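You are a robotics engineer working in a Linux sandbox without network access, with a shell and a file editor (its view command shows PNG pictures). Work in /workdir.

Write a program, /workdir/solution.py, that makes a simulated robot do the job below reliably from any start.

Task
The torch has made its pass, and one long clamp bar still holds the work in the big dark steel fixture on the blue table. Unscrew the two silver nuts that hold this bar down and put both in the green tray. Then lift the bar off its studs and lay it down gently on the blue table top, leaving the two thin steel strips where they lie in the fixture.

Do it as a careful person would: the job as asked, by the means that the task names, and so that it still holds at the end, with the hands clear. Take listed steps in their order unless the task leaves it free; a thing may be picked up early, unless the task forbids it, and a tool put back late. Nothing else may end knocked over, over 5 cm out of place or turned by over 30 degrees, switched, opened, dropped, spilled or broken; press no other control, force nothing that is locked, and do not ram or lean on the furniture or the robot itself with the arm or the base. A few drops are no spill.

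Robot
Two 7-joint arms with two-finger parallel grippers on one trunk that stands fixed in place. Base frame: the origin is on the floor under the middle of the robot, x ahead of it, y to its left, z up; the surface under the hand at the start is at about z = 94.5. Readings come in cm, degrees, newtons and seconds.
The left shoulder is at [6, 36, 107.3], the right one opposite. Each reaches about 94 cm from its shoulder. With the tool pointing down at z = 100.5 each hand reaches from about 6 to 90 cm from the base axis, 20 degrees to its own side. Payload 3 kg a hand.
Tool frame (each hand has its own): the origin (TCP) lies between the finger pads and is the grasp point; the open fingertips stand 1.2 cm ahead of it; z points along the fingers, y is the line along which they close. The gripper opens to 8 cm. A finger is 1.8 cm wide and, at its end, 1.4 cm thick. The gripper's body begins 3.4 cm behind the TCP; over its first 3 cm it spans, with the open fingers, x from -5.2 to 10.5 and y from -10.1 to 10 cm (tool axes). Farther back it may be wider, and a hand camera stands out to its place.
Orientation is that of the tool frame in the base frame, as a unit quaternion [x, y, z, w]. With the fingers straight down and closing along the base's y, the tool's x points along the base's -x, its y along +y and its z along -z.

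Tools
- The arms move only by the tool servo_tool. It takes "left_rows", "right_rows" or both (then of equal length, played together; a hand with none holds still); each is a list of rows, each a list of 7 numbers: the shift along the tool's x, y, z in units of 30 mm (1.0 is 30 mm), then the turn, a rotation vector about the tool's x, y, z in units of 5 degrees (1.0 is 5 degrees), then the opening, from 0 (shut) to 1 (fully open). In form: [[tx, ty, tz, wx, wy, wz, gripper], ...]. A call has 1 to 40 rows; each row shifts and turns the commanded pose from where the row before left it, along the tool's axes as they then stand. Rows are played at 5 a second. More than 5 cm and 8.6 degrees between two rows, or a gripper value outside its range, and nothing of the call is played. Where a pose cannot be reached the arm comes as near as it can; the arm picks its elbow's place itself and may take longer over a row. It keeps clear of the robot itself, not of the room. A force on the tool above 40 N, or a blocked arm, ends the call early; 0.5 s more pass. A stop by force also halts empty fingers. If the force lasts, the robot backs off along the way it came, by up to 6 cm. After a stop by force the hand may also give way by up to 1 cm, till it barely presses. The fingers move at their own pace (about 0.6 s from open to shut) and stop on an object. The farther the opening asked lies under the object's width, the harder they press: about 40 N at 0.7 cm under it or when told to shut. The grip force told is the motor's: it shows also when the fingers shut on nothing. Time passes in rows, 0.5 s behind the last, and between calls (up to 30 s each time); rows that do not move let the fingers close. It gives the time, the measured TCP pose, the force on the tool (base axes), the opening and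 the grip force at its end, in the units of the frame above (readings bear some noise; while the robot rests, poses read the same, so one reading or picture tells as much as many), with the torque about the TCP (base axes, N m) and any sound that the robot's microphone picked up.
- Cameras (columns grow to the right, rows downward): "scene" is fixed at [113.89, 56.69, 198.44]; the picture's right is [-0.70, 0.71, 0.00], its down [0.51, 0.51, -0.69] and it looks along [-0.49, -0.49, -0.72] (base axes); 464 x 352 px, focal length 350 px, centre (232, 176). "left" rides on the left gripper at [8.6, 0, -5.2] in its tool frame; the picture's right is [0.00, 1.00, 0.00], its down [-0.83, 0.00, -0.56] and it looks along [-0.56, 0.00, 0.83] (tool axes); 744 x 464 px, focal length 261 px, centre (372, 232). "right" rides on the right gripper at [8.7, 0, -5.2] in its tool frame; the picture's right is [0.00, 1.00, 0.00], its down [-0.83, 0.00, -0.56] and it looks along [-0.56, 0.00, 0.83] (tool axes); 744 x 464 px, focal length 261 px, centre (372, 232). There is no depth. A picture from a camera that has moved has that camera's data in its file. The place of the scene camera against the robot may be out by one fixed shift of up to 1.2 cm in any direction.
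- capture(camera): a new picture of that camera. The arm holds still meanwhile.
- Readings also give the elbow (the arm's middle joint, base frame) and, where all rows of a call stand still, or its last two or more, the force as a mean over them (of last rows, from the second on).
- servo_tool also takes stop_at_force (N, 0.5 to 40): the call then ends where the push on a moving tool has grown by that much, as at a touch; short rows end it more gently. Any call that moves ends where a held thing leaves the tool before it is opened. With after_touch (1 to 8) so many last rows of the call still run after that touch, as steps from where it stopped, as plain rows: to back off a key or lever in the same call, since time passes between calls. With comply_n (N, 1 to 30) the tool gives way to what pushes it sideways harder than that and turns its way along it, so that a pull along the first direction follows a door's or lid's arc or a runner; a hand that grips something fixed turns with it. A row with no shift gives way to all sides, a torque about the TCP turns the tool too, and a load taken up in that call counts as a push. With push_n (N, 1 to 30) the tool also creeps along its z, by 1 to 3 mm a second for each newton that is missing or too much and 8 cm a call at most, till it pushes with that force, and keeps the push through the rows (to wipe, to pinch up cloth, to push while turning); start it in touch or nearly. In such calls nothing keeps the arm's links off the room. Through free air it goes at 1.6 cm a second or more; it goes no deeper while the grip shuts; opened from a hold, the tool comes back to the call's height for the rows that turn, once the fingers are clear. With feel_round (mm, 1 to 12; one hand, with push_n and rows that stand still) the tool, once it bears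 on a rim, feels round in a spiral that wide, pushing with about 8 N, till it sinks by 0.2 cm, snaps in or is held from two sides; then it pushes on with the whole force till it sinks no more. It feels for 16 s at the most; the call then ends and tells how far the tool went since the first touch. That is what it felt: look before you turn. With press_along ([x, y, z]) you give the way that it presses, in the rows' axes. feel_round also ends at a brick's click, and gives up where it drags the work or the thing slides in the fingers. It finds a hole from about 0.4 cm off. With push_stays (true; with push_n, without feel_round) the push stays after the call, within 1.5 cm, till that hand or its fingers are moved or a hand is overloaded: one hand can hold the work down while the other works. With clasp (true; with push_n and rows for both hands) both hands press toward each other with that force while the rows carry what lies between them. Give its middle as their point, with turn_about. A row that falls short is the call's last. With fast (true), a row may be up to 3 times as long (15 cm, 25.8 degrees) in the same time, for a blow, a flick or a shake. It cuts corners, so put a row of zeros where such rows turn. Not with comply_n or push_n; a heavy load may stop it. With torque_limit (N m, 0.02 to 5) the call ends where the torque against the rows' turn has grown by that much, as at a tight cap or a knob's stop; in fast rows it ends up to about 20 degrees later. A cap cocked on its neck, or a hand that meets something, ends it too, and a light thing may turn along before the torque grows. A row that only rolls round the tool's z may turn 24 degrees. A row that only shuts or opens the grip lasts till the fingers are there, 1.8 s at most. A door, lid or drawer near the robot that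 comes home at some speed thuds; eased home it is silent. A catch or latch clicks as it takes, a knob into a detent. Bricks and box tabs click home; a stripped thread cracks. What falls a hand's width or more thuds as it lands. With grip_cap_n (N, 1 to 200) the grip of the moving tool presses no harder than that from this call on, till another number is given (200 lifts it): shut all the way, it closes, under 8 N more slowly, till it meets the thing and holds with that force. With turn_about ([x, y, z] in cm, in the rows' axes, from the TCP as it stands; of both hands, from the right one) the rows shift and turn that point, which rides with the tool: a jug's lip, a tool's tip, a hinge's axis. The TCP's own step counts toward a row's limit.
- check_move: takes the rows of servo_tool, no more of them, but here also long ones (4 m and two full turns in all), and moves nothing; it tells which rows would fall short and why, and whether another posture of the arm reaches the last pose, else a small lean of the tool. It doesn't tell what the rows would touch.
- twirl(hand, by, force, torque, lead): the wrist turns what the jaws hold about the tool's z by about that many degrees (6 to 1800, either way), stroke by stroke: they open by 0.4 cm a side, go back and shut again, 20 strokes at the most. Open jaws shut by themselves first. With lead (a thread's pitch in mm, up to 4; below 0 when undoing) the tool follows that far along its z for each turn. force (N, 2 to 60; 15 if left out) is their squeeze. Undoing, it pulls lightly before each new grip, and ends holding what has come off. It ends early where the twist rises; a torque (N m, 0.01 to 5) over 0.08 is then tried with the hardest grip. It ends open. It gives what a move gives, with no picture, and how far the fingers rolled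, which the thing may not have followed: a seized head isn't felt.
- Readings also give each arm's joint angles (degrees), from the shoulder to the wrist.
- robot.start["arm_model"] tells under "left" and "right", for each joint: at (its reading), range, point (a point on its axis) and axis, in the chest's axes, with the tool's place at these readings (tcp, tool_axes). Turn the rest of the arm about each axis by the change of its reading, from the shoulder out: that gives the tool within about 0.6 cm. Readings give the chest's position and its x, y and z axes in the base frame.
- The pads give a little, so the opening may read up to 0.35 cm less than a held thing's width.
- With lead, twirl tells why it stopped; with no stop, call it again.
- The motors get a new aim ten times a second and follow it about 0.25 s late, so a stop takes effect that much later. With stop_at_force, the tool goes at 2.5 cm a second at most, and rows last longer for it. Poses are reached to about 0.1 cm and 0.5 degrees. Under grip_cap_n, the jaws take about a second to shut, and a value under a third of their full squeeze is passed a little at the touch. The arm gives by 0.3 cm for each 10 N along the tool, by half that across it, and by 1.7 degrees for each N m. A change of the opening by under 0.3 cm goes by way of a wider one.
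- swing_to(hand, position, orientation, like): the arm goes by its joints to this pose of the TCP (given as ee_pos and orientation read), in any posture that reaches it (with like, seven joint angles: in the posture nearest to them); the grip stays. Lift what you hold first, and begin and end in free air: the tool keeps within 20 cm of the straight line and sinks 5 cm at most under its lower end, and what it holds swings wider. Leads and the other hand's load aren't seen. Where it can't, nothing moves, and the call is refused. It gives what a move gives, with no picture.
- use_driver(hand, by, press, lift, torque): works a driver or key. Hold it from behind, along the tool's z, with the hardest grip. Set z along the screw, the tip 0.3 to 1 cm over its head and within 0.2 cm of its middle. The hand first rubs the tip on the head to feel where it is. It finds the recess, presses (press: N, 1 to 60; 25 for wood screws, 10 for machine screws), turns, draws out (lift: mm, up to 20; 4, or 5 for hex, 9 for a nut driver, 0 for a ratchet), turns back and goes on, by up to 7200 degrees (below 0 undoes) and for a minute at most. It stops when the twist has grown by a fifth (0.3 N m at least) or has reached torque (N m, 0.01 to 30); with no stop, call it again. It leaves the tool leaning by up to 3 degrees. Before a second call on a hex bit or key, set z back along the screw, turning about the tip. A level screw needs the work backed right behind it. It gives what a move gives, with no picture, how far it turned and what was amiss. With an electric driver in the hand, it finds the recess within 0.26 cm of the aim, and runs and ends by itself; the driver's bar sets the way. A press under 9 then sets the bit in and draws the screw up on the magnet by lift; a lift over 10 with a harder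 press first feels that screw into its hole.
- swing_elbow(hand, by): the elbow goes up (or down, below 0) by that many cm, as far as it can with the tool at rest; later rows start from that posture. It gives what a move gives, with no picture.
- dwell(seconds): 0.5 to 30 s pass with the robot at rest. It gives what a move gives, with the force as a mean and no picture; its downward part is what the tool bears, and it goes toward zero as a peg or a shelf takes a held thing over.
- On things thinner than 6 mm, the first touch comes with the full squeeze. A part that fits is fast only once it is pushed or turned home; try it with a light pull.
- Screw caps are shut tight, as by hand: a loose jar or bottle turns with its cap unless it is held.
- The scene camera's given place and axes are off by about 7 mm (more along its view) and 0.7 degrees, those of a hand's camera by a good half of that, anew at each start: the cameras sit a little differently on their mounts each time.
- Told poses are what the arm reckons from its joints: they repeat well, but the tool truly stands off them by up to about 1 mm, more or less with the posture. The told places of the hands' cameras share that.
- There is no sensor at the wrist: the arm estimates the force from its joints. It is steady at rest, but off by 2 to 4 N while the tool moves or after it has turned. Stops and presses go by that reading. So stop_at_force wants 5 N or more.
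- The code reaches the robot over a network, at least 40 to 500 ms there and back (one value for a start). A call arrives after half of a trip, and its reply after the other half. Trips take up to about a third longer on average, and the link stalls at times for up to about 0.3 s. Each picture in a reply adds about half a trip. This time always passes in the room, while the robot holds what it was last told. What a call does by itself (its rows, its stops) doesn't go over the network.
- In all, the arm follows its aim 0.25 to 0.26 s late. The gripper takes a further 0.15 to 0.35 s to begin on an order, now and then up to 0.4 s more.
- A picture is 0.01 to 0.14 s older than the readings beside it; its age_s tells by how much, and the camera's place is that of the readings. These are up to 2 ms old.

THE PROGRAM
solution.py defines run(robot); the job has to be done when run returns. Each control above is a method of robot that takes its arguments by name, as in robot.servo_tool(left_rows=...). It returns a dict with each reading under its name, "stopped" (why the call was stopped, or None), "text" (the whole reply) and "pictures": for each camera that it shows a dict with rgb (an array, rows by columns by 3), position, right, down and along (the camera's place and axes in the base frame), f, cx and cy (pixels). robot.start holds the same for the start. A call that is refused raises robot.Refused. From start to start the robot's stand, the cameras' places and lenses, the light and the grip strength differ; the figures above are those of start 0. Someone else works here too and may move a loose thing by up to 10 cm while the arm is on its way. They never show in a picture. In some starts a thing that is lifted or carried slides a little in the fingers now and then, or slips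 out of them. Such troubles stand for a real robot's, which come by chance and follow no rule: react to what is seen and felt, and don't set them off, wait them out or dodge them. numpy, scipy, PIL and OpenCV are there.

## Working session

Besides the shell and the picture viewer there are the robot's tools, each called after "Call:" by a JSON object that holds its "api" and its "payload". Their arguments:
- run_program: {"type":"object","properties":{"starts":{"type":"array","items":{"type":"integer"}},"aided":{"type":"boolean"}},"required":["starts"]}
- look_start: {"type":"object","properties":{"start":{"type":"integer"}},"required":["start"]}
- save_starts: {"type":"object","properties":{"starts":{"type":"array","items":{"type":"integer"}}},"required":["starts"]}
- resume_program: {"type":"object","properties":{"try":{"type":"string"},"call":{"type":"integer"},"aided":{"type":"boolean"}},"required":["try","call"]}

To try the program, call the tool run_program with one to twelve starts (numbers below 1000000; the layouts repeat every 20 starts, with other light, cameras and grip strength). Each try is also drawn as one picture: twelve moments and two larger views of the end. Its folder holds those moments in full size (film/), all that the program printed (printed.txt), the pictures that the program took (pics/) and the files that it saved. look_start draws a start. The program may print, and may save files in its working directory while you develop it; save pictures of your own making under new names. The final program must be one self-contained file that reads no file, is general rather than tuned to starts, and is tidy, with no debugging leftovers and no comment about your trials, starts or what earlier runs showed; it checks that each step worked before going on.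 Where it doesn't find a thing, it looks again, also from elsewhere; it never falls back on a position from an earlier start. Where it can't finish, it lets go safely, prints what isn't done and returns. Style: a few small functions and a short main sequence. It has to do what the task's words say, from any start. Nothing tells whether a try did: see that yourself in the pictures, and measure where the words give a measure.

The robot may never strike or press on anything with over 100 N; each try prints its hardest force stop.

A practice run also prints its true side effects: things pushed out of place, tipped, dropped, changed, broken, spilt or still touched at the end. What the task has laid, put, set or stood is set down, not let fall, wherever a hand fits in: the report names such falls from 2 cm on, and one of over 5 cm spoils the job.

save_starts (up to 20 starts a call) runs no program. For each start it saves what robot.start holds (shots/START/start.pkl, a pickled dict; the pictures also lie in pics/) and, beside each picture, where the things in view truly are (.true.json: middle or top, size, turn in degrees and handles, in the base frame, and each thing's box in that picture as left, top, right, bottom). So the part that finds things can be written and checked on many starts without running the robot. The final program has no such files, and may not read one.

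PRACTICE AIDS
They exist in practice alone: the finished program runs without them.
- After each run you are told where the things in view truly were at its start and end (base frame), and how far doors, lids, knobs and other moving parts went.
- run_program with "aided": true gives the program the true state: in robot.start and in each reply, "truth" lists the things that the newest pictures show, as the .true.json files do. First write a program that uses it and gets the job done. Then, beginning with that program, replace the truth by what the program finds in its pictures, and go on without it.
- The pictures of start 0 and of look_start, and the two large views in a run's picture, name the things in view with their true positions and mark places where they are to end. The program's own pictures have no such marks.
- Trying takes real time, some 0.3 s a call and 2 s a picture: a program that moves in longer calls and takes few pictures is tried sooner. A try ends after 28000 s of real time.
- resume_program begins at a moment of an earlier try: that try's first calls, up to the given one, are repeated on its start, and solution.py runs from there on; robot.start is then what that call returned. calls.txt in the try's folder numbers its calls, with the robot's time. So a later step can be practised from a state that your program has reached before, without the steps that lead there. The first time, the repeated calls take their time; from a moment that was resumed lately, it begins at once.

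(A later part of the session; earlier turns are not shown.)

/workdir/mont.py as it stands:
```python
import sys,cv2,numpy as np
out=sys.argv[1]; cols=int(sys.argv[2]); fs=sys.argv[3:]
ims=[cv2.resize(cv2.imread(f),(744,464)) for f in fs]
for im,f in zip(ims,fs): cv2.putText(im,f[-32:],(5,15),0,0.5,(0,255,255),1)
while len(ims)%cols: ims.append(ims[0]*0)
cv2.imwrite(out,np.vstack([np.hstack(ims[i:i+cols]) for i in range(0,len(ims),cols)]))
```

Call:
{"api": "run_program", "payload": {"starts": [1,2,3,4,5,6,7,8,9,10,11,12], "aided": true}}

```text
start 1: the program ran to its end; ended at 10 s after 9 calls; force stops 0; side effects: none; picture: runs/004_start1/film.png
truly, at the start (base frame, cm): steel clamping fixture middle [57.6, 0.8, 97.6], turned -90.0 degrees; clamp bar middle [52.6, 0.8, 97.8], turned -90.0 degrees; blue table top [58.0, 0.0, 94.5], turned -90.0 degrees; steel coupon middle [53.8, 0.8, 97.1], turned -90.0 degrees; steel coupon middle [61.4, 0.8, 97.1], turned -90.0 degrees; flange nut middle [52.6, 19.6, 99.0], turned -90.0 degrees; flange nut middle [52.6, -18.0, 99.0], turned -90.0 degrees; red weld button middle [75.9, 47.6, 108.8], slid to -0.0 (shut 0.0, open 0.5); cover glass drawer middle [59.0, 51.4, 104.7], slid to -0.0 (shut 0.0, open 8.2); green finished work tray middle [40.5, -43.0, 96.5], turned -90.0 degrees; jig bolt middle [86.2, 4.9, 97.4], turned -90.0 degrees; laser welding torch middle [82.9, 53.3, 105.8], turned -99.0 degrees; jig bolt middle [86.2, -3.3, 97.4], turned -90.0 degrees; curved steel piece middle [88.8, 0.8, 97.4], turned -90.0 degrees; square steel workpiece middle [88.1, 0.8, 95.8], turned -90.0 degrees; jig bolt middle [91.8, 3.4, 97.4], turned -90.0 degrees
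truly, at the end (base frame, cm): steel clamping fixture middle [57.6, 0.8, 97.6], turned -90.0 degrees; clamp bar middle [52.6, 0.8, 97.8], turned -90.0 degrees; blue table top [58.0, 0.0, 94.5], turned -90.0 degrees; steel coupon middle [53.8, 0.8, 97.1], turned -90.0 degrees; steel coupon middle [61.4, 0.8, 97.1], turned -90.0 degrees; flange nut middle [52.6, 19.6, 99.0], turned -90.0 degrees; flange nut middle [52.6, -18.0, 99.0], turned -90.0 degrees; green finished work tray middle [40.5, -43.0, 96.5], turned -90.0 degrees; cover glass drawer middle [59.0, 51.4, 104.7], slid to -0.0 (shut 0.0, open 8.2); red weld button middle [75.9, 47.6, 108.8], slid to -0.0 (shut 0.0, open 0.5)
truly, parts that move: red weld button slides from 0 (shut) to 5 (open) mm: -0 at the start, -0 to -0 on the way, -0 at the end; cover glass drawer slides from 0 (shut) to 82 (open) mm: -0 at the start, -0 to -0 on the way, -0 at the end
wall 1798008415.3823133
go l t 1.6 [48.05, 17.95, 123.91] 0.0 [0.1 0. ] F [-2.2, 0.2, -0.4] T [0.11, -0.08, 0.04] gap 8.01 0.1 J [10, -19, 11, 114, 3, 85, 20] 
go r t 1.6 [48.02, -18.04, 123.95] -0.1 [ 0.1 -0.1] F [2.6, -0.3, -0.5] T [0.17, 0.01, 0.24] gap 8.01 0.1 J [11, -19, 10, 114, 3, 85, 21] 
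go r t 4.0 [61.11, -17.91, 109.03] 0.0 [-0.1  0. ] F [-1.3, -0.4, -0.6] T [0.02, -0.17, 0.13] gap 8.01 0.1 J [10, 5, 9, 110, -1, 66, 19] 
go l t 4.0 [61.11, 19.65, 109.13] -0.1 [-0.1  0. ] F [-0.3, -0.6, -0.5] T [0.27, 0.07, 0.22] gap 8.01 0.0 J [8, 4, 9, 111, -1, 66, 17] 
go r t 9.9 [44.04, -18.14, 108.96] 180.2 [ 0.3 -0.1] F [1.8, -6.0, -9.1] T [0.77, 0.56, 0.42] gap 8.01 0.0 J [25, -23, 0, 140, 0, 63, -155] 
go l t 9.9 [43.97, 19.55, 108.83] -180.3 [ 0.1 -0.2] F [2.8, 2.4, 5.5] T [0.25, 0.16, 0.09] gap 8.01 0.0 J [24, -24, -1, 141, 0, 63, -157] 
wall 1798008432.103614

start 2: the program ran to its end; ended at 11 s after 9 calls; force stops 0; side effects: none; picture: runs/004_start2/film.png
truly, at the start (base frame, cm): steel clamping fixture middle [62.6, 5.8, 97.6], turned -90.0 degrees; clamp bar middle [57.6, 5.8, 97.8], turned -90.0 degrees; blue table top [63.0, 5.0, 94.5], turned -90.0 degrees; steel coupon middle [58.8, 5.8, 97.1], turned -90.0 degrees; steel coupon middle [66.4, 5.8, 97.1], turned -90.0 degrees; flange nut middle [57.6, 24.6, 99.0], turned -90.0 degrees; flange nut middle [57.6, -13.0, 99.0], turned -90.0 degrees; cover glass drawer middle [64.0, 56.5, 104.7], slid to -0.0 (shut 0.0, open 8.2); red weld button middle [80.9, 52.6, 108.8], slid to -0.0 (shut 0.0, open 0.5); green finished work tray middle [45.5, -38.0, 96.5], turned -90.0 degrees; jig bolt middle [91.2, 9.9, 97.4], turned -90.0 degrees
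truly, at the end (base frame, cm): steel clamping fixture middle [62.6, 5.8, 97.6], turned -90.0 degrees; clamp bar middle [57.6, 5.8, 97.8], turned -90.0 degrees; blue table top [63.0, 5.0, 94.5], turned -90.0 degrees; steel coupon middle [58.8, 5.8, 97.1], turned -90.0 degrees; steel coupon middle [66.4, 5.8, 97.1], turned -90.0 degrees; flange nut middle [57.6, -13.0, 99.0], turned -90.0 degrees; flange nut middle [57.6, 24.6, 99.0], turned -90.0 degrees; green finished work tray middle [45.5, -38.0, 96.5], turned -90.0 degrees; cover glass drawer middle [64.0, 56.5, 104.7], slid to -0.0 (shut 0.0, open 8.2); red weld button middle [80.9, 52.6, 108.8], slid to -0.0 (shut 0.0, open 0.5)
truly, parts that move: cover glass drawer slides from 0 (shut) to 82 (open) mm: -0 at the start, -0 to -0 on the way, -0 at the end; red weld button slides from 0 (shut) to 5 (open) mm: -0 at the start, -0 to -0 on the way, -0 at the end
wall 1798008356.7388756
go l t 1.5 [47.99, 18.03, 123.99] -0.0 [0.1 0.1] F [1.6, 0.6, 0.6] T [-0.18, 0.12, -0.07] gap 8.0 0.0 J [10, -19, 11, 114, 3, 85, 20] 
go r t 1.5 [48.04, -17.92, 123.97] 0.0 [0.  0.1] F [-0.6, 0.4, 0.8] T [0.0, -0.07, -0.09] gap 8.0 0.0 J [18, -18, 4, 113, 2, 85, 22] 
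go r t 4.3 [66.19, -13.11, 109.02] 0.0 [-0.1  0. ] F [-1.2, -0.5, 0.4] T [0.08, -0.04, -0.09] gap 8.0 0.0 J [17, 16, 4, 94, -1, 70, 22] 
go l t 4.3 [66.15, 24.55, 109.01] -0.1 [-0.1  0. ] F [1.0, -0.9, 0.8] T [0.21, 0.04, -0.04] gap 8.0 0.0 J [6, 11, 6, 102, -1, 68, 11] 
go r t 10.6 [48.95, -12.95, 108.95] 180.3 [0.3 0.1] F [4.3, -3.8, 2.8] T [0.21, 0.39, -0.28] gap 8.0 0.0 J [18, -11, 10, 129, 2, 62, -154] 
go l t 10.6 [49.0, 24.62, 108.97] -180.2 [ 0.1 -0.3] F [-0.6, 0.7, -0.2] T [0.47, 0.14, -0.06] gap 8.0 0.0 J [13, -19, 1, 136, 1, 63, -166] 
wall 1798008375.3101752

start 3: the program ran to its end; ended at 11 s after 9 calls; force stops 0; side effects: none; picture: runs/004_start3/film.png
truly, at the start (base frame, cm): steel clamping fixture middle [62.6, 0.8, 97.6], turned -90.0 degrees; clamp bar middle [57.6, 0.8, 97.8], turned -90.0 degrees; blue table top [63.0, 0.0, 94.5], turned -90.0 degrees; steel coupon middle [58.8, 0.8, 97.1], turned -90.0 degrees; steel coupon middle [66.4, 0.8, 97.1], turned -90.0 degrees; flange nut middle [57.6, 19.6, 99.0], turned -90.0 degrees; flange nut middle [57.6, -18.0, 99.0], turned -90.0 degrees; cover glass drawer middle [64.0, 51.4, 104.7], slid to -0.0 (shut 0.0, open 8.2); green finished work tray middle [45.5, -43.0, 96.5], turned -90.0 degrees; red weld button middle [80.9, 47.5, 108.8], slid to -0.0 (shut 0.0, open 0.5)
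truly, at the end (base frame, cm): steel clamping fixture middle [62.6, 0.8, 97.6], turned -90.0 degrees; clamp bar middle [57.6, 0.8, 97.8], turned -90.0 degrees; blue table top [63.0, 0.0, 94.5], turned -90.0 degrees; steel coupon middle [58.8, 0.8, 97.1], turned -90.0 degrees; steel coupon middle [66.4, 0.8, 97.1], turned -90.0 degrees; flange nut middle [57.6, -18.0, 99.0], turned -90.0 degrees; flange nut middle [57.6, 19.6, 99.0], turned -90.0 degrees; green finished work tray middle [45.5, -43.0, 96.5], turned -90.0 degrees; cover glass drawer middle [64.0, 51.4, 104.7], slid to -0.0 (shut 0.0, open 8.2); red weld button middle [80.9, 47.5, 108.8], slid to -0.0 (shut 0.0, open 0.5)
truly, parts that move: cover glass drawer slides from 0 (shut) to 82 (open) mm: -0 at the start, -0 to -0 on the way, -0 at the end; red weld button slides from 0 (shut) to 5 (open) mm: -0 at the start, -0 to -0 on the way, -0 at the end
wall 1798008414.093513
go l t 1.6 [48.02, 18.0, 124.01] 0.0 [0. 0.] F [-0.6, 1.5, -0.5] T [-0.18, -0.03, -0.02] gap 8.0 0.0 J [9, -19, 12, 113, 4, 85, 20] 
go r t 1.6 [47.93, -17.94, 124.02] 0.0 [ 0.1 -0.1] F [0.1, -0.6, 0.1] T [0.19, -0.1, 0.02] gap 8.0 0.0 J [11, -19, 10, 114, 3, 85, 20] 
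go r t 4.3 [66.22, -18.05, 109.08] 0.0 [-0.1  0. ] F [-0.2, -0.2, 0.9] T [0.06, -0.01, -0.07] gap 8.0 0.1 J [9, 14, 9, 98, -2, 69, 18] 
go l t 4.3 [66.24, 19.64, 109.04] -0.0 [-0.1 -0.1] F [0.0, 0.0, 1.0] T [-0.01, -0.04, -0.06] gap 8.0 0.0 J [6, 13, 10, 99, -2, 68, 17] 
go r t 10.6 [48.98, -17.96, 109.01] 180.2 [0.2 0.1] F [1.1, -2.6, -1.7] T [0.3, -0.26, -0.03] gap 8.0 0.1 J [13, -15, 9, 132, 3, 62, -160] 
go l t 10.6 [48.98, 19.58, 109.03] -180.3 [ 0.5 -0. ] F [-1.1, -1.6, 0.7] T [0.1, 0.08, -0.09] gap 8.0 0.1 J [12, -16, 8, 133, 2, 62, -161] 
wall 1798008430.7845669

start 4: the program ran to its end; ended at 11 s after 9 calls; force stops 0; side effects: none; picture: runs/004_start4/film.png
truly, at the start (base frame, cm): steel clamping fixture middle [57.6, 0.8, 97.6], turned -90.0 degrees; clamp bar middle [52.6, 0.8, 97.8], turned -90.0 degrees; blue table top [58.0, 0.0, 94.5], turned -90.0 degrees; steel coupon middle [53.8, 0.8, 97.1], turned -90.0 degrees; steel coupon middle [61.4, 0.8, 97.1], turned -90.0 degrees; flange nut middle [52.6, 19.6, 99.0], turned -90.0 degrees; flange nut middle [52.6, -18.0, 99.0], turned -90.0 degrees; red weld button middle [75.9, 47.6, 108.8], slid to -0.0 (shut 0.0, open 0.5); cover glass drawer middle [59.0, 51.5, 104.7], slid to -0.0 (shut 0.0, open 8.2); green finished work tray middle [40.5, -43.0, 96.5], turned -90.0 degrees; jig bolt middle [86.2, 4.9, 97.4], turned -90.0 degrees; laser welding torch middle [82.9, 53.3, 105.8], turned -99.0 degrees; jig bolt middle [86.2, -3.3, 97.4], turned -90.0 degrees; curved steel piece middle [88.8, 0.8, 97.4], turned -90.0 degrees; square steel workpiece middle [88.1, 0.8, 95.8], turned -90.0 degrees; jig bolt middle [91.8, 3.4, 97.4], turned -90.0 degrees
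truly, at the end (base frame, cm): steel clamping fixture middle [57.6, 0.8, 97.6], turned -90.0 degrees; clamp bar middle [52.6, 0.8, 97.8], turned -90.0 degrees; blue table top [58.0, 0.0, 94.5], turned -90.0 degrees; steel coupon middle [53.8, 0.8, 97.1], turned -90.0 degrees; steel coupon middle [61.4, 0.8, 97.1], turned -90.0 degrees; flange nut middle [52.6, -18.0, 99.0], turned -90.0 degrees; flange nut middle [52.6, 19.6, 99.0], turned -90.0 degrees; green finished work tray middle [40.5, -43.0, 96.5], turned -90.0 degrees; cover glass drawer middle [59.0, 51.5, 104.7], slid to -0.0 (shut 0.0, open 8.2)
truly, parts that move: red weld button slides from 0 (shut) to 5 (open) mm: -0 at the start, -0 to -0 on the way, -0 at the end; cover glass drawer slides from 0 (shut) to 82 (open) mm: -0 at the start, -0 to -0 on the way, -0 at the end
wall 1798008356.741951
go l t 2.2 [48.11, 17.99, 123.94] 0.0 [-0.1  0.1] F [0.1, -1.2, 0.8] T [0.11, 0.12, -0.23] gap 8.0 0.2 J [15, -18, 7, 113, 2, 85, 21] 
go r t 2.2 [48.09, -17.98, 123.98] 0.0 [-0.1  0. ] F [-0.2, -0.3, 0.2] T [-0.13, -0.02, 0.07] gap 8.0 0.1 J [11, -18, 10, 113, 3, 85, 20] 
go r t 5.1 [61.12, -17.98, 109.09] 0.0 [0. 0.] F [0.5, -0.4, 0.0] T [-0.05, 0.03, 0.08] gap 8.0 0.1 J [9, 5, 10, 110, -1, 66, 19] 
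go l t 5.1 [61.12, 19.61, 109.1] 0.0 [0. 0.] F [-0.6, -1.5, -1.1] T [0.26, 0.15, 0.05] gap 8.0 0.1 J [12, 4, 5, 111, 0, 65, 17] 
go r t 10.9 [43.96, -18.0, 108.99] 180.2 [ 0.1 -0.2] F [0.1, 1.1, 0.3] T [-0.14, -0.25, 0.03] gap 8.0 0.1 J [24, -23, 1, 140, 0, 63, -155] 
go l t 10.9 [43.87, 19.6, 109.07] -180.2 [ 0.3 -0.3] F [1.1, -4.1, 0.7] T [0.24, 0.25, 0.58] gap 8.0 0.0 J [28, -25, -4, 141, -2, 63, -155] 
wall 1798008373.3350093

start 5: the program ran to its end; ended at 10 s after 9 calls; force stops 0; side effects: none; picture: runs/004_start5/film.png
truly, at the start (base frame, cm): steel clamping fixture middle [62.6, 5.8, 97.6], turned -90.0 degrees; clamp bar middle [57.6, 5.8, 97.8], turned -90.0 degrees; blue table top [63.0, 5.0, 94.5], turned -90.0 degrees; steel coupon middle [58.8, 5.8, 97.1], turned -90.0 degrees; steel coupon middle [66.4, 5.8, 97.1], turned -90.0 degrees; flange nut middle [57.6, -13.0, 99.0], turned -90.0 degrees; flange nut middle [57.6, 24.6, 99.0], turned -90.0 degrees; green finished work tray middle [45.5, -38.0, 96.5], turned -90.0 degrees; cover glass drawer middle [64.0, 56.4, 104.7], slid to -0.0 (shut 0.0, open 8.2)
truly, at the end (base frame, cm): steel clamping fixture middle [62.6, 5.8, 97.6], turned -90.0 degrees; clamp bar middle [57.6, 5.8, 97.8], turned -90.0 degrees; blue table top [63.0, 5.0, 94.5], turned -90.0 degrees; steel coupon middle [58.8, 5.8, 97.1], turned -90.0 degrees; steel coupon middle [66.4, 5.8, 97.1], turned -90.0 degrees; flange nut middle [57.6, -13.0, 99.0], turned -90.0 degrees; flange nut middle [57.6, 24.6, 99.0], turned -90.0 degrees; green finished work tray middle [45.5, -38.0, 96.5], turned -90.0 degrees; cover glass drawer middle [64.0, 56.4, 104.7], slid to -0.0 (shut 0.0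, open 8.2); red weld button middle [80.9, 52.5, 108.8], slid to -0.0 (shut 0.0, open 0.5)
truly, parts that move: cover glass drawer slides from 0 (shut) to 82 (open) mm: -0 at the start, -0 to -0 on the way, -0 at the end; red weld button slides from 0 (shut) to 5 (open) mm: -0 at the start, -0 to -0 on the way, -0 at the end
wall 1798008356.7323
go l t 1.2 [48.02, 18.03, 123.98] 0.0 [0. 0.] F [-1.6, 0.2, -0.3] T [0.25, -0.17, -0.03] gap 8.0 0.1 J [11, -19, 10, 113, 3, 85, 20] 
go r t 1.2 [47.96, -17.99, 124.0] -0.0 [0.1 0.1] F [0.9, 1.2, -1.6] T [-0.04, 0.05, -0.12] gap 8.0 0.0 J [19, -18, 3, 114, 1, 85, 22] 
go r t 3.6 [66.21, -13.06, 109.14] 0.0 [0. 0.] F [-0.7, 0.5, 0.9] T [0.11, -0.05, -0.02] gap 8.0 0.1 J [18, 16, 3, 94, -1, 70, 22] 
go l t 3.6 [66.14, 24.59, 109.05] -0.0 [-0.1 -0.1] F [-0.1, 1.1, -0.1] T [0.2, -0.06, -0.24] gap 8.0 0.1 J [6, 11, 5, 102, -1, 68, 11] 
go r t 9.4 [49.02, -12.95, 108.84] 180.1 [-0.1  0.2] F [0.1, -1.4, -0.1] T [0.32, -0.41, 0.47] gap 8.0 0.1 J [18, -11, 9, 128, 2, 63, -154] 
go l t 9.4 [49.04, 24.58, 109.03] -180.2 [0.1 0.3] F [0.6, 2.8, -3.8] T [0.26, -0.27, -0.57] gap 8.0 0.0 J [14, -18, 1, 136, 0, 63, -165] 
wall 1798008372.7136714

start 6: the program ran to its end; ended at 15 s after 9 calls; force stops 0; side effects: none; picture: runs/004_start6/film.png
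truly, at the start (base frame, cm): steel clamping fixture middle [62.6, 0.8, 97.6], turned -90.0 degrees; clamp bar middle [57.6, 0.8, 97.8], turned -90.0 degrees; blue table top [63.0, 0.0, 94.5], turned -90.0 degrees; steel coupon middle [58.8, 0.8, 97.1], turned -90.0 degrees; steel coupon middle [66.4, 0.8, 97.1], turned -90.0 degrees; flange nut middle [57.6, 19.6, 99.0], turned -90.0 degrees; flange nut middle [57.6, -18.0, 99.0], turned -90.0 degrees; green finished work tray middle [45.5, -43.0, 96.5], turned -90.0 degrees; cover glass drawer middle [64.0, 51.4, 104.7], slid to -0.0 (shut 0.0, open 8.2); red weld button middle [80.9, 47.5, 108.8], slid to -0.0 (shut 0.0, open 0.5)
truly, at the end (base frame, cm): steel clamping fixture middle [62.6, 0.8, 97.6], turned -90.0 degrees; clamp bar middle [57.6, 0.8, 97.8], turned -90.0 degrees; blue table top [63.0, 0.0, 94.5], turned -90.0 degrees; steel coupon middle [58.8, 0.8, 97.1], turned -90.0 degrees; steel coupon middle [66.4, 0.8, 97.1], turned -90.0 degrees; flange nut middle [57.6, -18.0, 99.0], turned -90.0 degrees; flange nut middle [57.6, 19.6, 99.0], turned -90.0 degrees; green finished work tray middle [45.5, -43.0, 96.5], turned -90.0 degrees; cover glass drawer middle [64.0, 51.4, 104.7], slid to -0.0 (shut 0.0, open 8.2); red weld button middle [80.9, 47.5, 108.8], slid to -0.0 (shut 0.0, open 0.5)
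truly, parts that move: cover glass drawer slides from 0 (shut) to 82 (open) mm: -0 at the start, -0 to -0 on the way, -0 at the end; red weld button slides from 0 (shut) to 5 (open) mm: -0 at the start, -0 to -0 on the way, -0 at the end
wall 1798008384.401017
go l t 1.6 [47.98, 17.98, 123.96] 0.0 [0.  0.1] F [1.3, -0.8, -2.0] T [0.25, 0.14, 0.24] gap 8.0 0.0 J [10, -19, 11, 114, 3, 85, 20] 
go r t 1.6 [47.95, -17.93, 123.93] -0.1 [ 0.1 -0.1] F [0.1, 0.8, -0.3] T [-0.14, -0.03, 0.01] gap 8.0 0.0 J [9, -19, 12, 114, 4, 85, 20] 
go r t 6.1 [66.21, -17.99, 109.05] 0.0 [0. 0.] F [0.1, 0.4, 0.6] T [0.04, 0.01, 0.01] gap 8.0 0.0 J [7, 14, 10, 98, -3, 68, 18] 
go l t 6.1 [66.19, 19.55, 108.98] -0.1 [0.  0.1] F [1.1, 0.9, -2.2] T [-0.01, 0.14, 0.23] gap 8.0 0.1 J [8, 13, 8, 99, -2, 68, 17] 
go r t 13.4 [49.07, -17.98, 109.02] 180.1 [0.1 0.1] F [4.0, -0.6, 1.0] T [-0.31, 0.45, 0.57] gap 8.0 0.0 J [12, -15, 10, 132, 3, 63, -160] 
go l t 13.4 [48.94, 19.67, 109.04] -179.9 [ 0.  -0.5] F [0.5, -0.5, -8.0] T [-0.13, 0.28, 0.13] gap 8.0 0.0 J [13, -16, 7, 133, 3, 63, -161] 
wall 1798008404.1754982

start 7: the program ran to its end; ended at 10 s after 9 calls; force stops 0; side effects: none; picture: runs/004_start7/film.png
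truly, at the start (base frame, cm): steel clamping fixture middle [57.6, 0.8, 97.6], turned -90.0 degrees; clamp bar middle [52.6, 0.8, 97.8], turned -90.0 degrees; blue table top [58.0, 0.0, 94.5], turned -90.0 degrees; steel coupon middle [53.8, 0.8, 97.1], turned -90.0 degrees; steel coupon middle [61.4, 0.8, 97.1], turned -90.0 degrees; flange nut middle [52.6, -18.0, 99.0], turned -90.0 degrees; flange nut middle [52.6, 19.6, 99.0], turned -90.0 degrees; green finished work tray middle [40.5, -43.0, 96.5], turned -90.0 degrees; cover glass drawer middle [59.0, 51.4, 104.7], slid to -0.0 (shut 0.0, open 8.2); red weld button middle [75.9, 47.6, 108.8], slid to -0.0 (shut 0.0, open 0.5); jig bolt middle [86.2, -3.3, 97.4], turned -90.0 degrees
truly, at the end (base frame, cm): steel clamping fixture middle [57.6, 0.8, 97.6], turned -90.0 degrees; clamp bar middle [52.6, 0.8, 97.8], turned -90.0 degrees; blue table top [58.0, 0.0, 94.5], turned -90.0 degrees; steel coupon middle [53.8, 0.8, 97.1], turned -90.0 degrees; steel coupon middle [61.4, 0.8, 97.1], turned -90.0 degrees; flange nut middle [52.6, -18.0, 99.0], turned -90.0 degrees; flange nut middle [52.6, 19.6, 99.0], turned -90.0 degrees; green finished work tray middle [40.5, -43.0, 96.5], turned -90.0 degrees; cover glass drawer middle [59.0, 51.4, 104.7], slid to -0.0 (shut 0.0, open 8.2); red weld button middle [75.9, 47.6, 108.8], slid to -0.0 (shut 0.0, open 0.5)
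truly, parts that move: cover glass drawer slides from 0 (shut) to 82 (open) mm: -0 at the start, -0 to -0 on the way, -0 at the end; red weld button slides from 0 (shut) to 5 (open) mm: -0 at the start, -0 to -0 on the way, -0 at the end
wall 1798008384.3682077
go l t 1.4 [47.97, 18.01, 123.99] 0.1 [-0.1  0.1] F [1.0, 0.2, -1.0] T [-0.07, 0.2, 0.08] gap 7.99 0.2 J [9, -19, 12, 113, 4, 85, 20] 
go r t 1.4 [47.98, -18.0, 124.01] -0.1 [ 0.1 -0.1] F [1.9, -0.3, -0.5] T [0.1, 0.04, -0.03] gap 7.99 0.2 J [10, -19, 11, 113, 4, 85, 20] 
go r t 3.6 [61.17, -17.96, 109.05] 0.0 [-0.1  0. ] F [0.1, -0.7, 0.1] T [0.17, -0.04, -0.15] gap 7.99 0.0 J [8, 5, 11, 109, -1, 66, 19] 
go l t 3.6 [61.26, 19.54, 109.04] 0.1 [-0.1 -0. ] F [-1.1, -0.7, 1.5] T [0.04, 0.02, -0.01] gap 7.99 0.2 J [7, 4, 10, 110, -1, 66, 17] 
go r t 9.7 [44.03, -18.07, 108.97] 180.3 [0.1 0. ] F [-0.7, 0.6, 1.3] T [0.49, -0.28, -0.17] gap 7.99 0.1 J [23, -23, 2, 140, 1, 63, -156] 
go l t 9.7 [43.99, 19.61, 108.96] -180.2 [ 0.5 -0.2] F [0.7, -0.9, 1.5] T [0.25, 0.17, 0.03] gap 7.99 0.1 J [23, -24, 0, 141, 0, 63, -157] 
wall 1798008399.7110546

start 8: the program ran to its end; ended at 14 s after 9 calls; force stops 0; side effects: none; picture: runs/004_start8/film.png
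truly, at the start (base frame, cm): steel clamping fixture middle [62.6, 5.8, 97.6], turned -90.0 degrees; clamp bar middle [57.6, 5.8, 97.8], turned -90.0 degrees; blue table top [63.0, 5.0, 94.5], turned -90.0 degrees; steel coupon middle [58.8, 5.8, 97.1], turned -90.0 degrees; steel coupon middle [66.4, 5.8, 97.1], turned -90.0 degrees; flange nut middle [57.6, 24.6, 99.0], turned -90.0 degrees; flange nut middle [57.6, -13.0, 99.0], turned -90.0 degrees; cover glass drawer middle [64.0, 56.4, 104.7], slid to -0.0 (shut 0.0, open 8.2); red weld button middle [80.9, 52.5, 108.8], slid to -0.0 (shut 0.0, open 0.5); green finished work tray middle [45.5, -38.0, 96.5], turned -90.0 degrees
truly, at the end (base frame, cm): steel clamping fixture middle [62.6, 5.8, 97.6], turned -90.0 degrees; clamp bar middle [57.6, 5.8, 97.8], turned -90.0 degrees; blue table top [63.0, 5.0, 94.5], turned -90.0 degrees; steel coupon middle [58.8, 5.8, 97.1], turned -90.0 degrees; steel coupon middle [66.4, 5.8, 97.1], turned -90.0 degrees; flange nut middle [57.6, -13.0, 99.0], turned -90.0 degrees; flange nut middle [57.6, 24.6, 99.0], turned -90.0 degrees; green finished work tray middle [45.5, -38.0, 96.5], turned -90.0 degrees; cover glass drawer middle [64.0, 56.4, 104.7], slid to -0.0 (shut 0.0, open 8.2); red weld button middle [80.9, 52.5, 108.8], slid to -0.0 (shut 0.0, open 0.5)
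truly, parts that move: cover glass drawer slides from 0 (shut) to 82 (open) mm: -0 at the start, -0 to -0 on the way, -0 at the end; red weld button slides from 0 (shut) to 5 (open) mm: -0 at the start, -0 to -0 on the way, -0 at the end
wall 1798008385.3921506
go l t 1.7 [48.05, 18.04, 123.96] 0.0 [0.  0.1] F [0.9, -0.3, 0.3] T [-0.08, 0.01, 0.04] gap 8.0 0.1 J [9, -19, 12, 113, 4, 85, 20] 
go r t 1.7 [48.06, -17.96, 123.92] 0.2 [0. 0.] F [-0.2, 1.1, 0.0] T [-0.15, -0.11, 0.13] gap 8.0 0.1 J [13, -18, 8, 114, 3, 85, 21] 
go r t 5.7 [66.1, -13.12, 109.01] -0.3 [ 0.1 -0.1] F [0.7, 1.3, 0.0] T [-0.2, 0.07, 0.09] gap 8.0 0.1 J [13, 16, 9, 94, -3, 70, 23] 
go l t 5.7 [66.15, 24.56, 109.0] 0.0 [0. 0.] F [0.0, -1.7, 0.3] T [0.1, -0.12, 0.07] gap 8.0 0.0 J [4, 10, 7, 102, -1, 67, 12] 
go r t 12.6 [49.06, -13.04, 109.07] 180.0 [-0.1  0.3] F [1.7, 2.5, 4.6] T [-0.29, 0.59, 0.24] gap 8.0 0.1 J [14, -11, 13, 128, 3, 63, -154] 
go l t 12.6 [48.95, 24.57, 109.06] -179.9 [ 0.  -0.2] F [-0.4, -3.1, 1.2] T [0.34, -0.34, 0.33] gap 8.0 0.1 J [12, -19, 2, 136, 1, 63, -166] 
wall 1798008404.746122

start 9: the program ran to its end; ended at 11 s after 9 calls; force stops 0; side effects: none; picture: runs/004_start9/film.png
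truly, at the start (base frame, cm): steel clamping fixture middle [62.6, 0.8, 97.6], turned -90.0 degrees; clamp bar middle [57.6, 0.8, 97.8], turned -90.0 degrees; blue table top [63.0, 0.0, 94.5], turned -90.0 degrees; steel coupon middle [58.8, 0.8, 97.1], turned -90.0 degrees; steel coupon middle [66.4, 0.8, 97.1], turned -90.0 degrees; flange nut middle [57.6, 19.6, 99.0], turned -90.0 degrees; flange nut middle [57.6, -18.0, 99.0], turned -90.0 degrees; cover glass drawer middle [64.0, 51.4, 104.7], slid to -0.0 (shut 0.0, open 8.2); green finished work tray middle [45.5, -43.0, 96.5], turned -90.0 degrees; red weld button middle [80.9, 47.5, 108.8], slid to -0.0 (shut 0.0, open 0.5); laser welding torch middle [87.9, 53.3, 105.8], turned -99.0 degrees
truly, at the end (base frame, cm): steel clamping fixture middle [62.6, 0.8, 97.6], turned -90.0 degrees; clamp bar middle [57.6, 0.8, 97.8], turned -90.0 degrees; blue table top [63.0, 0.0, 94.5], turned -90.0 degrees; steel coupon middle [58.8, 0.8, 97.1], turned -90.0 degrees; steel coupon middle [66.4, 0.8, 97.1], turned -90.0 degrees; flange nut middle [57.6, 19.6, 99.0], turned -90.0 degrees; flange nut middle [57.6, -18.0, 99.0], turned -90.0 degrees; green finished work tray middle [45.5, -43.0, 96.5], turned -90.0 degrees; cover glass drawer middle [64.0, 51.4, 104.7], slid to -0.0 (shut 0.0, open 8.2); red weld button middle [80.9, 47.5, 108.8], slid to -0.0 (shut 0.0, open 0.5)
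truly, parts that move: cover glass drawer slides from 0 (shut) to 82 (open) mm: -0 at the start, -0 to -0 on the way, -0 at the end; red weld button slides from 0 (shut) to 5 (open) mm: -0 at the start, -0 to -0 on the way, -0 at the end
wall 1798008414.2996716
go l t 1.7 [48.0, 17.98, 123.96] -0.1 [0.2 0.1] F [1.5, -0.9, -0.3] T [0.25, 0.31, 0.14] gap 8.0 0.1 J [11, -19, 10, 114, 3, 85, 20] 
go r t 1.7 [47.98, -17.96, 124.03] -0.0 [-0.1 -0.1] F [0.5, 0.9, -0.7] T [-0.01, 0.01, 0.0] gap 8.0 0.0 J [9, -19, 12, 113, 4, 85, 20] 
go r t 4.4 [66.2, -17.99, 109.07] 0.0 [-0.1  0. ] F [-1.0, 0.2, -0.2] T [0.01, -0.2, 0.07] gap 8.0 0.1 J [7, 14, 11, 98, -3, 69, 18] 
go l t 4.4 [66.12, 19.67, 108.94] -0.2 [-0.3 -0.2] F [-0.9, -0.3, 1.0] T [-0.01, 0.11, 0.15] gap 8.0 0.1 J [8, 13, 7, 99, -1, 68, 16] 
go r t 10.7 [48.98, -18.02, 108.9] 180.0 [0.5 0.2] F [-3.2, 3.3, 0.2] T [-0.6, -0.23, -0.4] gap 8.0 0.1 J [12, -15, 10, 133, 3, 62, -160] 
go l t 10.7 [49.01, 19.46, 108.88] -179.7 [0.3 0.2] F [-1.7, -4.6, -2.0] T [0.7, -0.01, -0.06] gap 8.0 0.0 J [14, -16, 7, 133, 2, 62, -160] 
wall 1798008430.532003

start 10: the program ran to its end; ended at 11 s after 9 calls; force stops 0; side effects: none; picture: runs/004_start10/film.png
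truly, at the start (base frame, cm): steel clamping fixture middle [57.6, 0.8, 97.6], turned -90.0 degrees; clamp bar middle [52.6, 0.8, 97.8], turned -90.0 degrees; blue table top [58.0, 0.0, 94.5], turned -90.0 degrees; steel coupon middle [53.8, 0.8, 97.1], turned -90.0 degrees; steel coupon middle [61.4, 0.8, 97.1], turned -90.0 degrees; flange nut middle [52.6, 19.6, 99.0], turned -90.0 degrees; flange nut middle [52.6, -18.0, 99.0], turned -90.0 degrees; cover glass drawer middle [59.0, 51.4, 104.7], slid to -0.0 (shut 0.0, open 8.2); green finished work tray middle [40.5, -43.0, 96.5], turned -90.0 degrees
truly, at the end (base frame, cm): steel clamping fixture middle [57.6, 0.8, 97.6], turned -90.0 degrees; clamp bar middle [52.6, 0.8, 97.8], turned -90.0 degrees; blue table top [58.0, 0.0, 94.5], turned -90.0 degrees; steel coupon middle [53.8, 0.8, 97.1], turned -90.0 degrees; steel coupon middle [61.4, 0.8, 97.1], turned -90.0 degrees; flange nut middle [52.6, -18.0, 99.0], turned -90.0 degrees; flange nut middle [52.6, 19.6, 99.0], turned -90.0 degrees; green finished work tray middle [40.5, -43.0, 96.5], turned -90.0 degrees; cover glass drawer middle [59.0, 51.4, 104.7], slid to -0.0 (shut 0.0, open 8.2)
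truly, parts that move: cover glass drawer slides from 0 (shut) to 82 (open) mm: -0 at the start, -0 to -0 on the way, -0 at the end; red weld button slides from 0 (shut) to 5 (open) mm: -0 at the start, -0 to -0 on the way, -0 at the end
wall 1798008356.734622
go l t 1.4 [48.01, 18.01, 123.91] 0.0 [-0.1  0.1] F [0.8, 1.0, -0.3] T [-0.28, 0.41, 0.03] gap 8.01 0.0 J [11, -19, 10, 113, 3, 85, 20] 
go r t 1.4 [47.95, -18.01, 124.05] 0.1 [ 0.1 -0.2] F [0.3, -0.3, 0.6] T [0.05, 0.15, 0.22] gap 8.01 0.1 J [10, -19, 11, 113, 3, 85, 20] 
go r t 4.0 [61.16, -17.97, 108.94] -0.3 [-0.2  0.5] F [-0.3, 0.2, -0.5] T [0.02, 0.28, 0.31] gap 8.01 0.0 J [8, 5, 10, 110, 0, 66, 19] 
go l t 4.0 [61.22, 19.58, 109.09] 0.0 [0. 0.] F [0.9, -0.8, -1.4] T [-0.1, 0.34, -0.07] gap 8.01 0.1 J [8, 4, 9, 110, -1, 66, 17] 
go r t 10.6 [44.08, -17.95, 108.94] 180.3 [-0.1 -0.1] F [2.4, -3.5, -3.5] T [0.51, 0.24, 0.49] gap 8.01 0.0 J [24, -23, 1, 140, 0, 63, -155] 
go l t 10.6 [44.03, 19.6, 109.13] -180.0 [ 0.2 -0.1] F [4.7, 1.6, -6.2] T [-0.38, 0.81, 0.13] gap 8.01 0.0 J [24, -24, -1, 141, 0, 63, -156] 
wall 1798008374.9576566

start 11: the program ran to its end; ended at 13 s after 9 calls; force stops 0; side effects: none; picture: runs/004_start11/film.png
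truly, at the start (base frame, cm): steel clamping fixture middle [62.6, 5.8, 97.6], turned -90.0 degrees; clamp bar middle [57.6, 5.8, 97.8], turned -90.0 degrees; blue table top [63.0, 5.0, 94.5], turned -90.0 degrees; steel coupon middle [58.8, 5.8, 97.1], turned -90.0 degrees; steel coupon middle [66.4, 5.8, 97.1], turned -90.0 degrees; flange nut middle [57.6, -13.0, 99.0], turned -90.0 degrees; flange nut middle [57.6, 24.6, 99.0], turned -90.0 degrees; cover glass drawer middle [64.0, 56.4, 104.7], slid to -0.0 (shut 0.0, open 8.2); red weld button middle [80.9, 52.5, 108.8], slid to -0.0 (shut 0.0, open 0.5); green finished work tray middle [45.5, -38.0, 96.5], turned -90.0 degrees; laser welding torch middle [87.9, 58.3, 105.8], turned -99.0 degrees; jig bolt middle [91.2, 1.7, 97.4], turned -90.0 degrees; jig bolt middle [91.2, 9.9, 97.4], turned -90.0 degrees; curved steel piece middle [93.8, 5.8, 97.4], turned -90.0 degrees; square steel workpiece middle [93.1, 5.8, 95.8], turned -90.0 degrees
truly, at the end (base frame, cm): steel clamping fixture middle [62.6, 5.8, 97.6], turned -90.0 degrees; clamp bar middle [57.6, 5.8, 97.8], turned -90.0 degrees; blue table top [63.0, 5.0, 94.5], turned -90.0 degrees; steel coupon middle [58.8, 5.8, 97.1], turned -90.0 degrees; steel coupon middle [66.4, 5.8, 97.1], turned -90.0 degrees; flange nut middle [57.6, -13.0, 99.0], turned -90.0 degrees; flange nut middle [57.6, 24.6, 99.0], turned -90.0 degrees; green finished work tray middle [45.5, -38.0, 96.5], turned -90.0 degrees; cover glass drawer middle [64.0, 56.4, 104.7], slid to -0.0 (shut 0.0, open 8.2); red weld button middle [80.9, 52.5, 108.8], slid to -0.0 (shut 0.0, open 0.5)
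truly, parts that move: cover glass drawer slides from 0 (shut) to 82 (open) mm: -0 at the start, -0 to -0 on the way, -0 at the end; red weld button slides from 0 (shut) to 5 (open) mm: -0 at the start, -0 to -0 on the way, -0 at the end
wall 1798008383.5456607
go l t 1.9 [48.02, 18.09, 123.98] -0.0 [0.1 0.2] F [1.6, -0.9, -2.5] T [0.02, 0.18, -0.07] gap 8.01 0.0 J [12, -19, 9, 114, 3, 85, 21] 
go r t 1.9 [48.03, -18.01, 123.9] -0.1 [0. 0.] F [-0.2, 1.8, -0.8] T [-0.17, 0.0, 0.07] gap 8.01 0.0 J [14, -19, 8, 114, 2, 85, 21] 
go r t 5.4 [66.04, -12.91, 109.16] -0.1 [0. 0.] F [0.2, 0.2, -0.3] T [-0.05, 0.04, 0.0] gap 8.01 0.0 J [14, 16, 8, 94, -2, 70, 23] 
go l t 5.4 [66.17, 24.48, 108.99] -0.1 [-0.2  0. ] F [0.5, 0.1, -3.2] T [-0.14, 0.14, -0.23] gap 8.01 0.1 J [7, 11, 4, 102, -1, 68, 11] 
go r t 12.5 [49.15, -13.13, 108.86] 180.2 [-0.1 -0. ] F [0.3, -1.1, -1.0] T [-0.09, 0.08, -0.15] gap 8.01 0.1 J [14, -11, 13, 128, 3, 63, -154] 
go l t 12.5 [49.01, 24.58, 108.9] -179.9 [ 0.3 -0.2] F [-0.5, -0.7, -1.7] T [0.09, 0.11, -0.25] gap 8.01 0.1 J [15, -19, 0, 136, 0, 62, -165] 
wall 1798008402.0913026

start 12: the program ran to its end; ended at 12 s after 9 calls; force stops 0; side effects: none; picture: runs/004_start12/film.png
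truly, at the start (base frame, cm): steel clamping fixture middle [62.6, 0.8, 97.6], turned -90.0 degrees; clamp bar middle [57.6, 0.8, 97.8], turned -90.0 degrees; blue table top [63.0, 0.0, 94.5], turned -90.0 degrees; steel coupon middle [58.8, 0.8, 97.1], turned -90.0 degrees; steel coupon middle [66.4, 0.8, 97.1], turned -90.0 degrees; flange nut middle [57.6, -18.0, 99.0], turned -90.0 degrees; flange nut middle [57.6, 19.6, 99.0], turned -90.0 degrees; green finished work tray middle [45.5, -43.0, 96.5], turned -90.0 degrees; red weld button middle [80.9, 47.6, 108.8], slid to -0.0 (shut 0.0, open 0.5); cover glass drawer middle [64.0, 51.5, 104.7], slid to -0.0 (shut 0.0, open 8.2); laser welding torch middle [87.9, 53.3, 105.8], turned -99.0 degrees; jig bolt middle [91.2, 4.9, 97.4], turned -90.0 degrees
truly, at the end (base frame, cm): steel clamping fixture middle [62.6, 0.8, 97.6], turned -90.0 degrees; clamp bar middle [57.6, 0.8, 97.8], turned -90.0 degrees; blue table top [63.0, 0.0, 94.5], turned -90.0 degrees; steel coupon middle [58.8, 0.8, 97.1], turned -90.0 degrees; steel coupon middle [66.4, 0.8, 97.1], turned -90.0 degrees; flange nut middle [57.6, -18.0, 99.0], turned -90.0 degrees; flange nut middle [57.6, 19.6, 99.0], turned -90.0 degrees; green finished work tray middle [45.5, -43.0, 96.5], turned -90.0 degrees; cover glass drawer middle [64.0, 51.5, 104.7], slid to -0.0 (shut 0.0, open 8.2); red weld button middle [80.9, 47.6, 108.8], slid to -0.0 (shut 0.0, open 0.5)
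truly, parts that move: red weld button slides from 0 (shut) to 5 (open) mm: -0 at the start, -0 to -0 on the way, -0 at the end; cover glass drawer slides from 0 (shut) to 82 (open) mm: -0 at the start, -0 to -0 on the way, -0 at the end
wall 1798008412.6170073
go l t 1.6 [48.0, 17.96, 123.99] 0.1 [0.1 0. ] F [1.7, -1.8, -1.7] T [0.21, 0.23, 0.27] gap 8.0 0.0 J [12, -19, 9, 114, 3, 85, 21] 
go r t 1.6 [48.09, -18.03, 123.98] 0.0 [ 0.  -0.1] F [0.1, -2.0, -1.2] T [0.02, 0.15, 0.05] gap 8.0 0.2 J [10, -19, 11, 113, 4, 85, 20] 
go r t 4.8 [66.12, -18.02, 109.08] 0.0 [0. 0.] F [0.2, -1.3, -1.1] T [0.04, 0.18, -0.06] gap 8.0 0.1 J [8, 13, 10, 98, -2, 68, 18] 
go l t 4.8 [66.16, 19.53, 108.96] 0.1 [0. 0.] F [-0.7, 0.2, -0.8] T [-0.11, 0.1, 0.21] gap 8.0 0.1 J [9, 12, 7, 100, -2, 68, 16] 
go r t 11.6 [48.99, -18.01, 109.0] 179.9 [ 0.1 -0. ] F [-0.9, 2.9, 0.7] T [-0.41, 0.14, -0.31] gap 8.0 0.0 J [13, -15, 10, 132, 3, 63, -159] 
go l t 11.6 [48.97, 19.75, 109.06] -180.0 [0.  0.1] F [2.8, 1.0, -3.0] T [-0.13, 0.38, 0.18] gap 8.0 0.0 J [14, -16, 6, 133, 2, 63, -161] 
wall 1798008435.6513603
```

```bash
cd /workdir; ls runs/004_start1; cat > pv.py <<'E'
import pickle,numpy as np,cv2
def ortho(p,centre,half,z,px):
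    xs=centre[0]+np.arange(-round(half[0]/px),round(half[0]/px)+1)*px; ys=centre[1]+np.arange(-round(half[1]/px),round(half[1]/px)+1)*px
    G=np.stack([*np.meshgrid(xs,ys,indexing='ij'),np.full((len(xs),len(ys)),z)],-1)
    d=G-p['position']; dep=np.maximum(d@p['along'],1e-3)
    u=(p['cx']+p['f']*(d@p['right'])/dep).astype('f4'); v=(p['cy']+p['f']*(d@p['down'])/dep).astype('f4')
    return cv2.remap(p['rgb'],u-.5,v-.5,cv2.INTER_LINEAR)
if __name__=='__main__':
  rows=[]
  for i in range(1,13):
    r=[]
    for h in ('left','right'):
        for t in ('look','a','b'):
            D=pickle.load(open(f'runs/004_start{i}/{t}_{h}.pkl','rb'))
            n=[x['centre'] for x in D['truth'] if x['name']=='flange nut']; n=(max if h=='left' else min)(n,key=lambda c:c[1])
            im=ortho(D['pic'],n,(3,3),99.8,0.04); cv2.drawMarker(im,(75,75),(255,0,0),0,8)
            r.append(im)
    rows.append(np.hstack(r))
  cv2.imwrite('m0.png',np.hstack([np.vstack(rows[:6]),np.vstack(rows[6:])])[:,:,::-1])
E
python3 pv.py; p=runs/004_start1/pics; python3 mont.py m1.png 2 $(ls $p/*.png | grep -v 000_)
```

```text
a_left.pkl
a_right.pkl
b_left.pkl
b_right.pkl
calls.txt
film
film.png
look_left.pkl
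look_right.pkl
pics
printed.txt
solution.py
```

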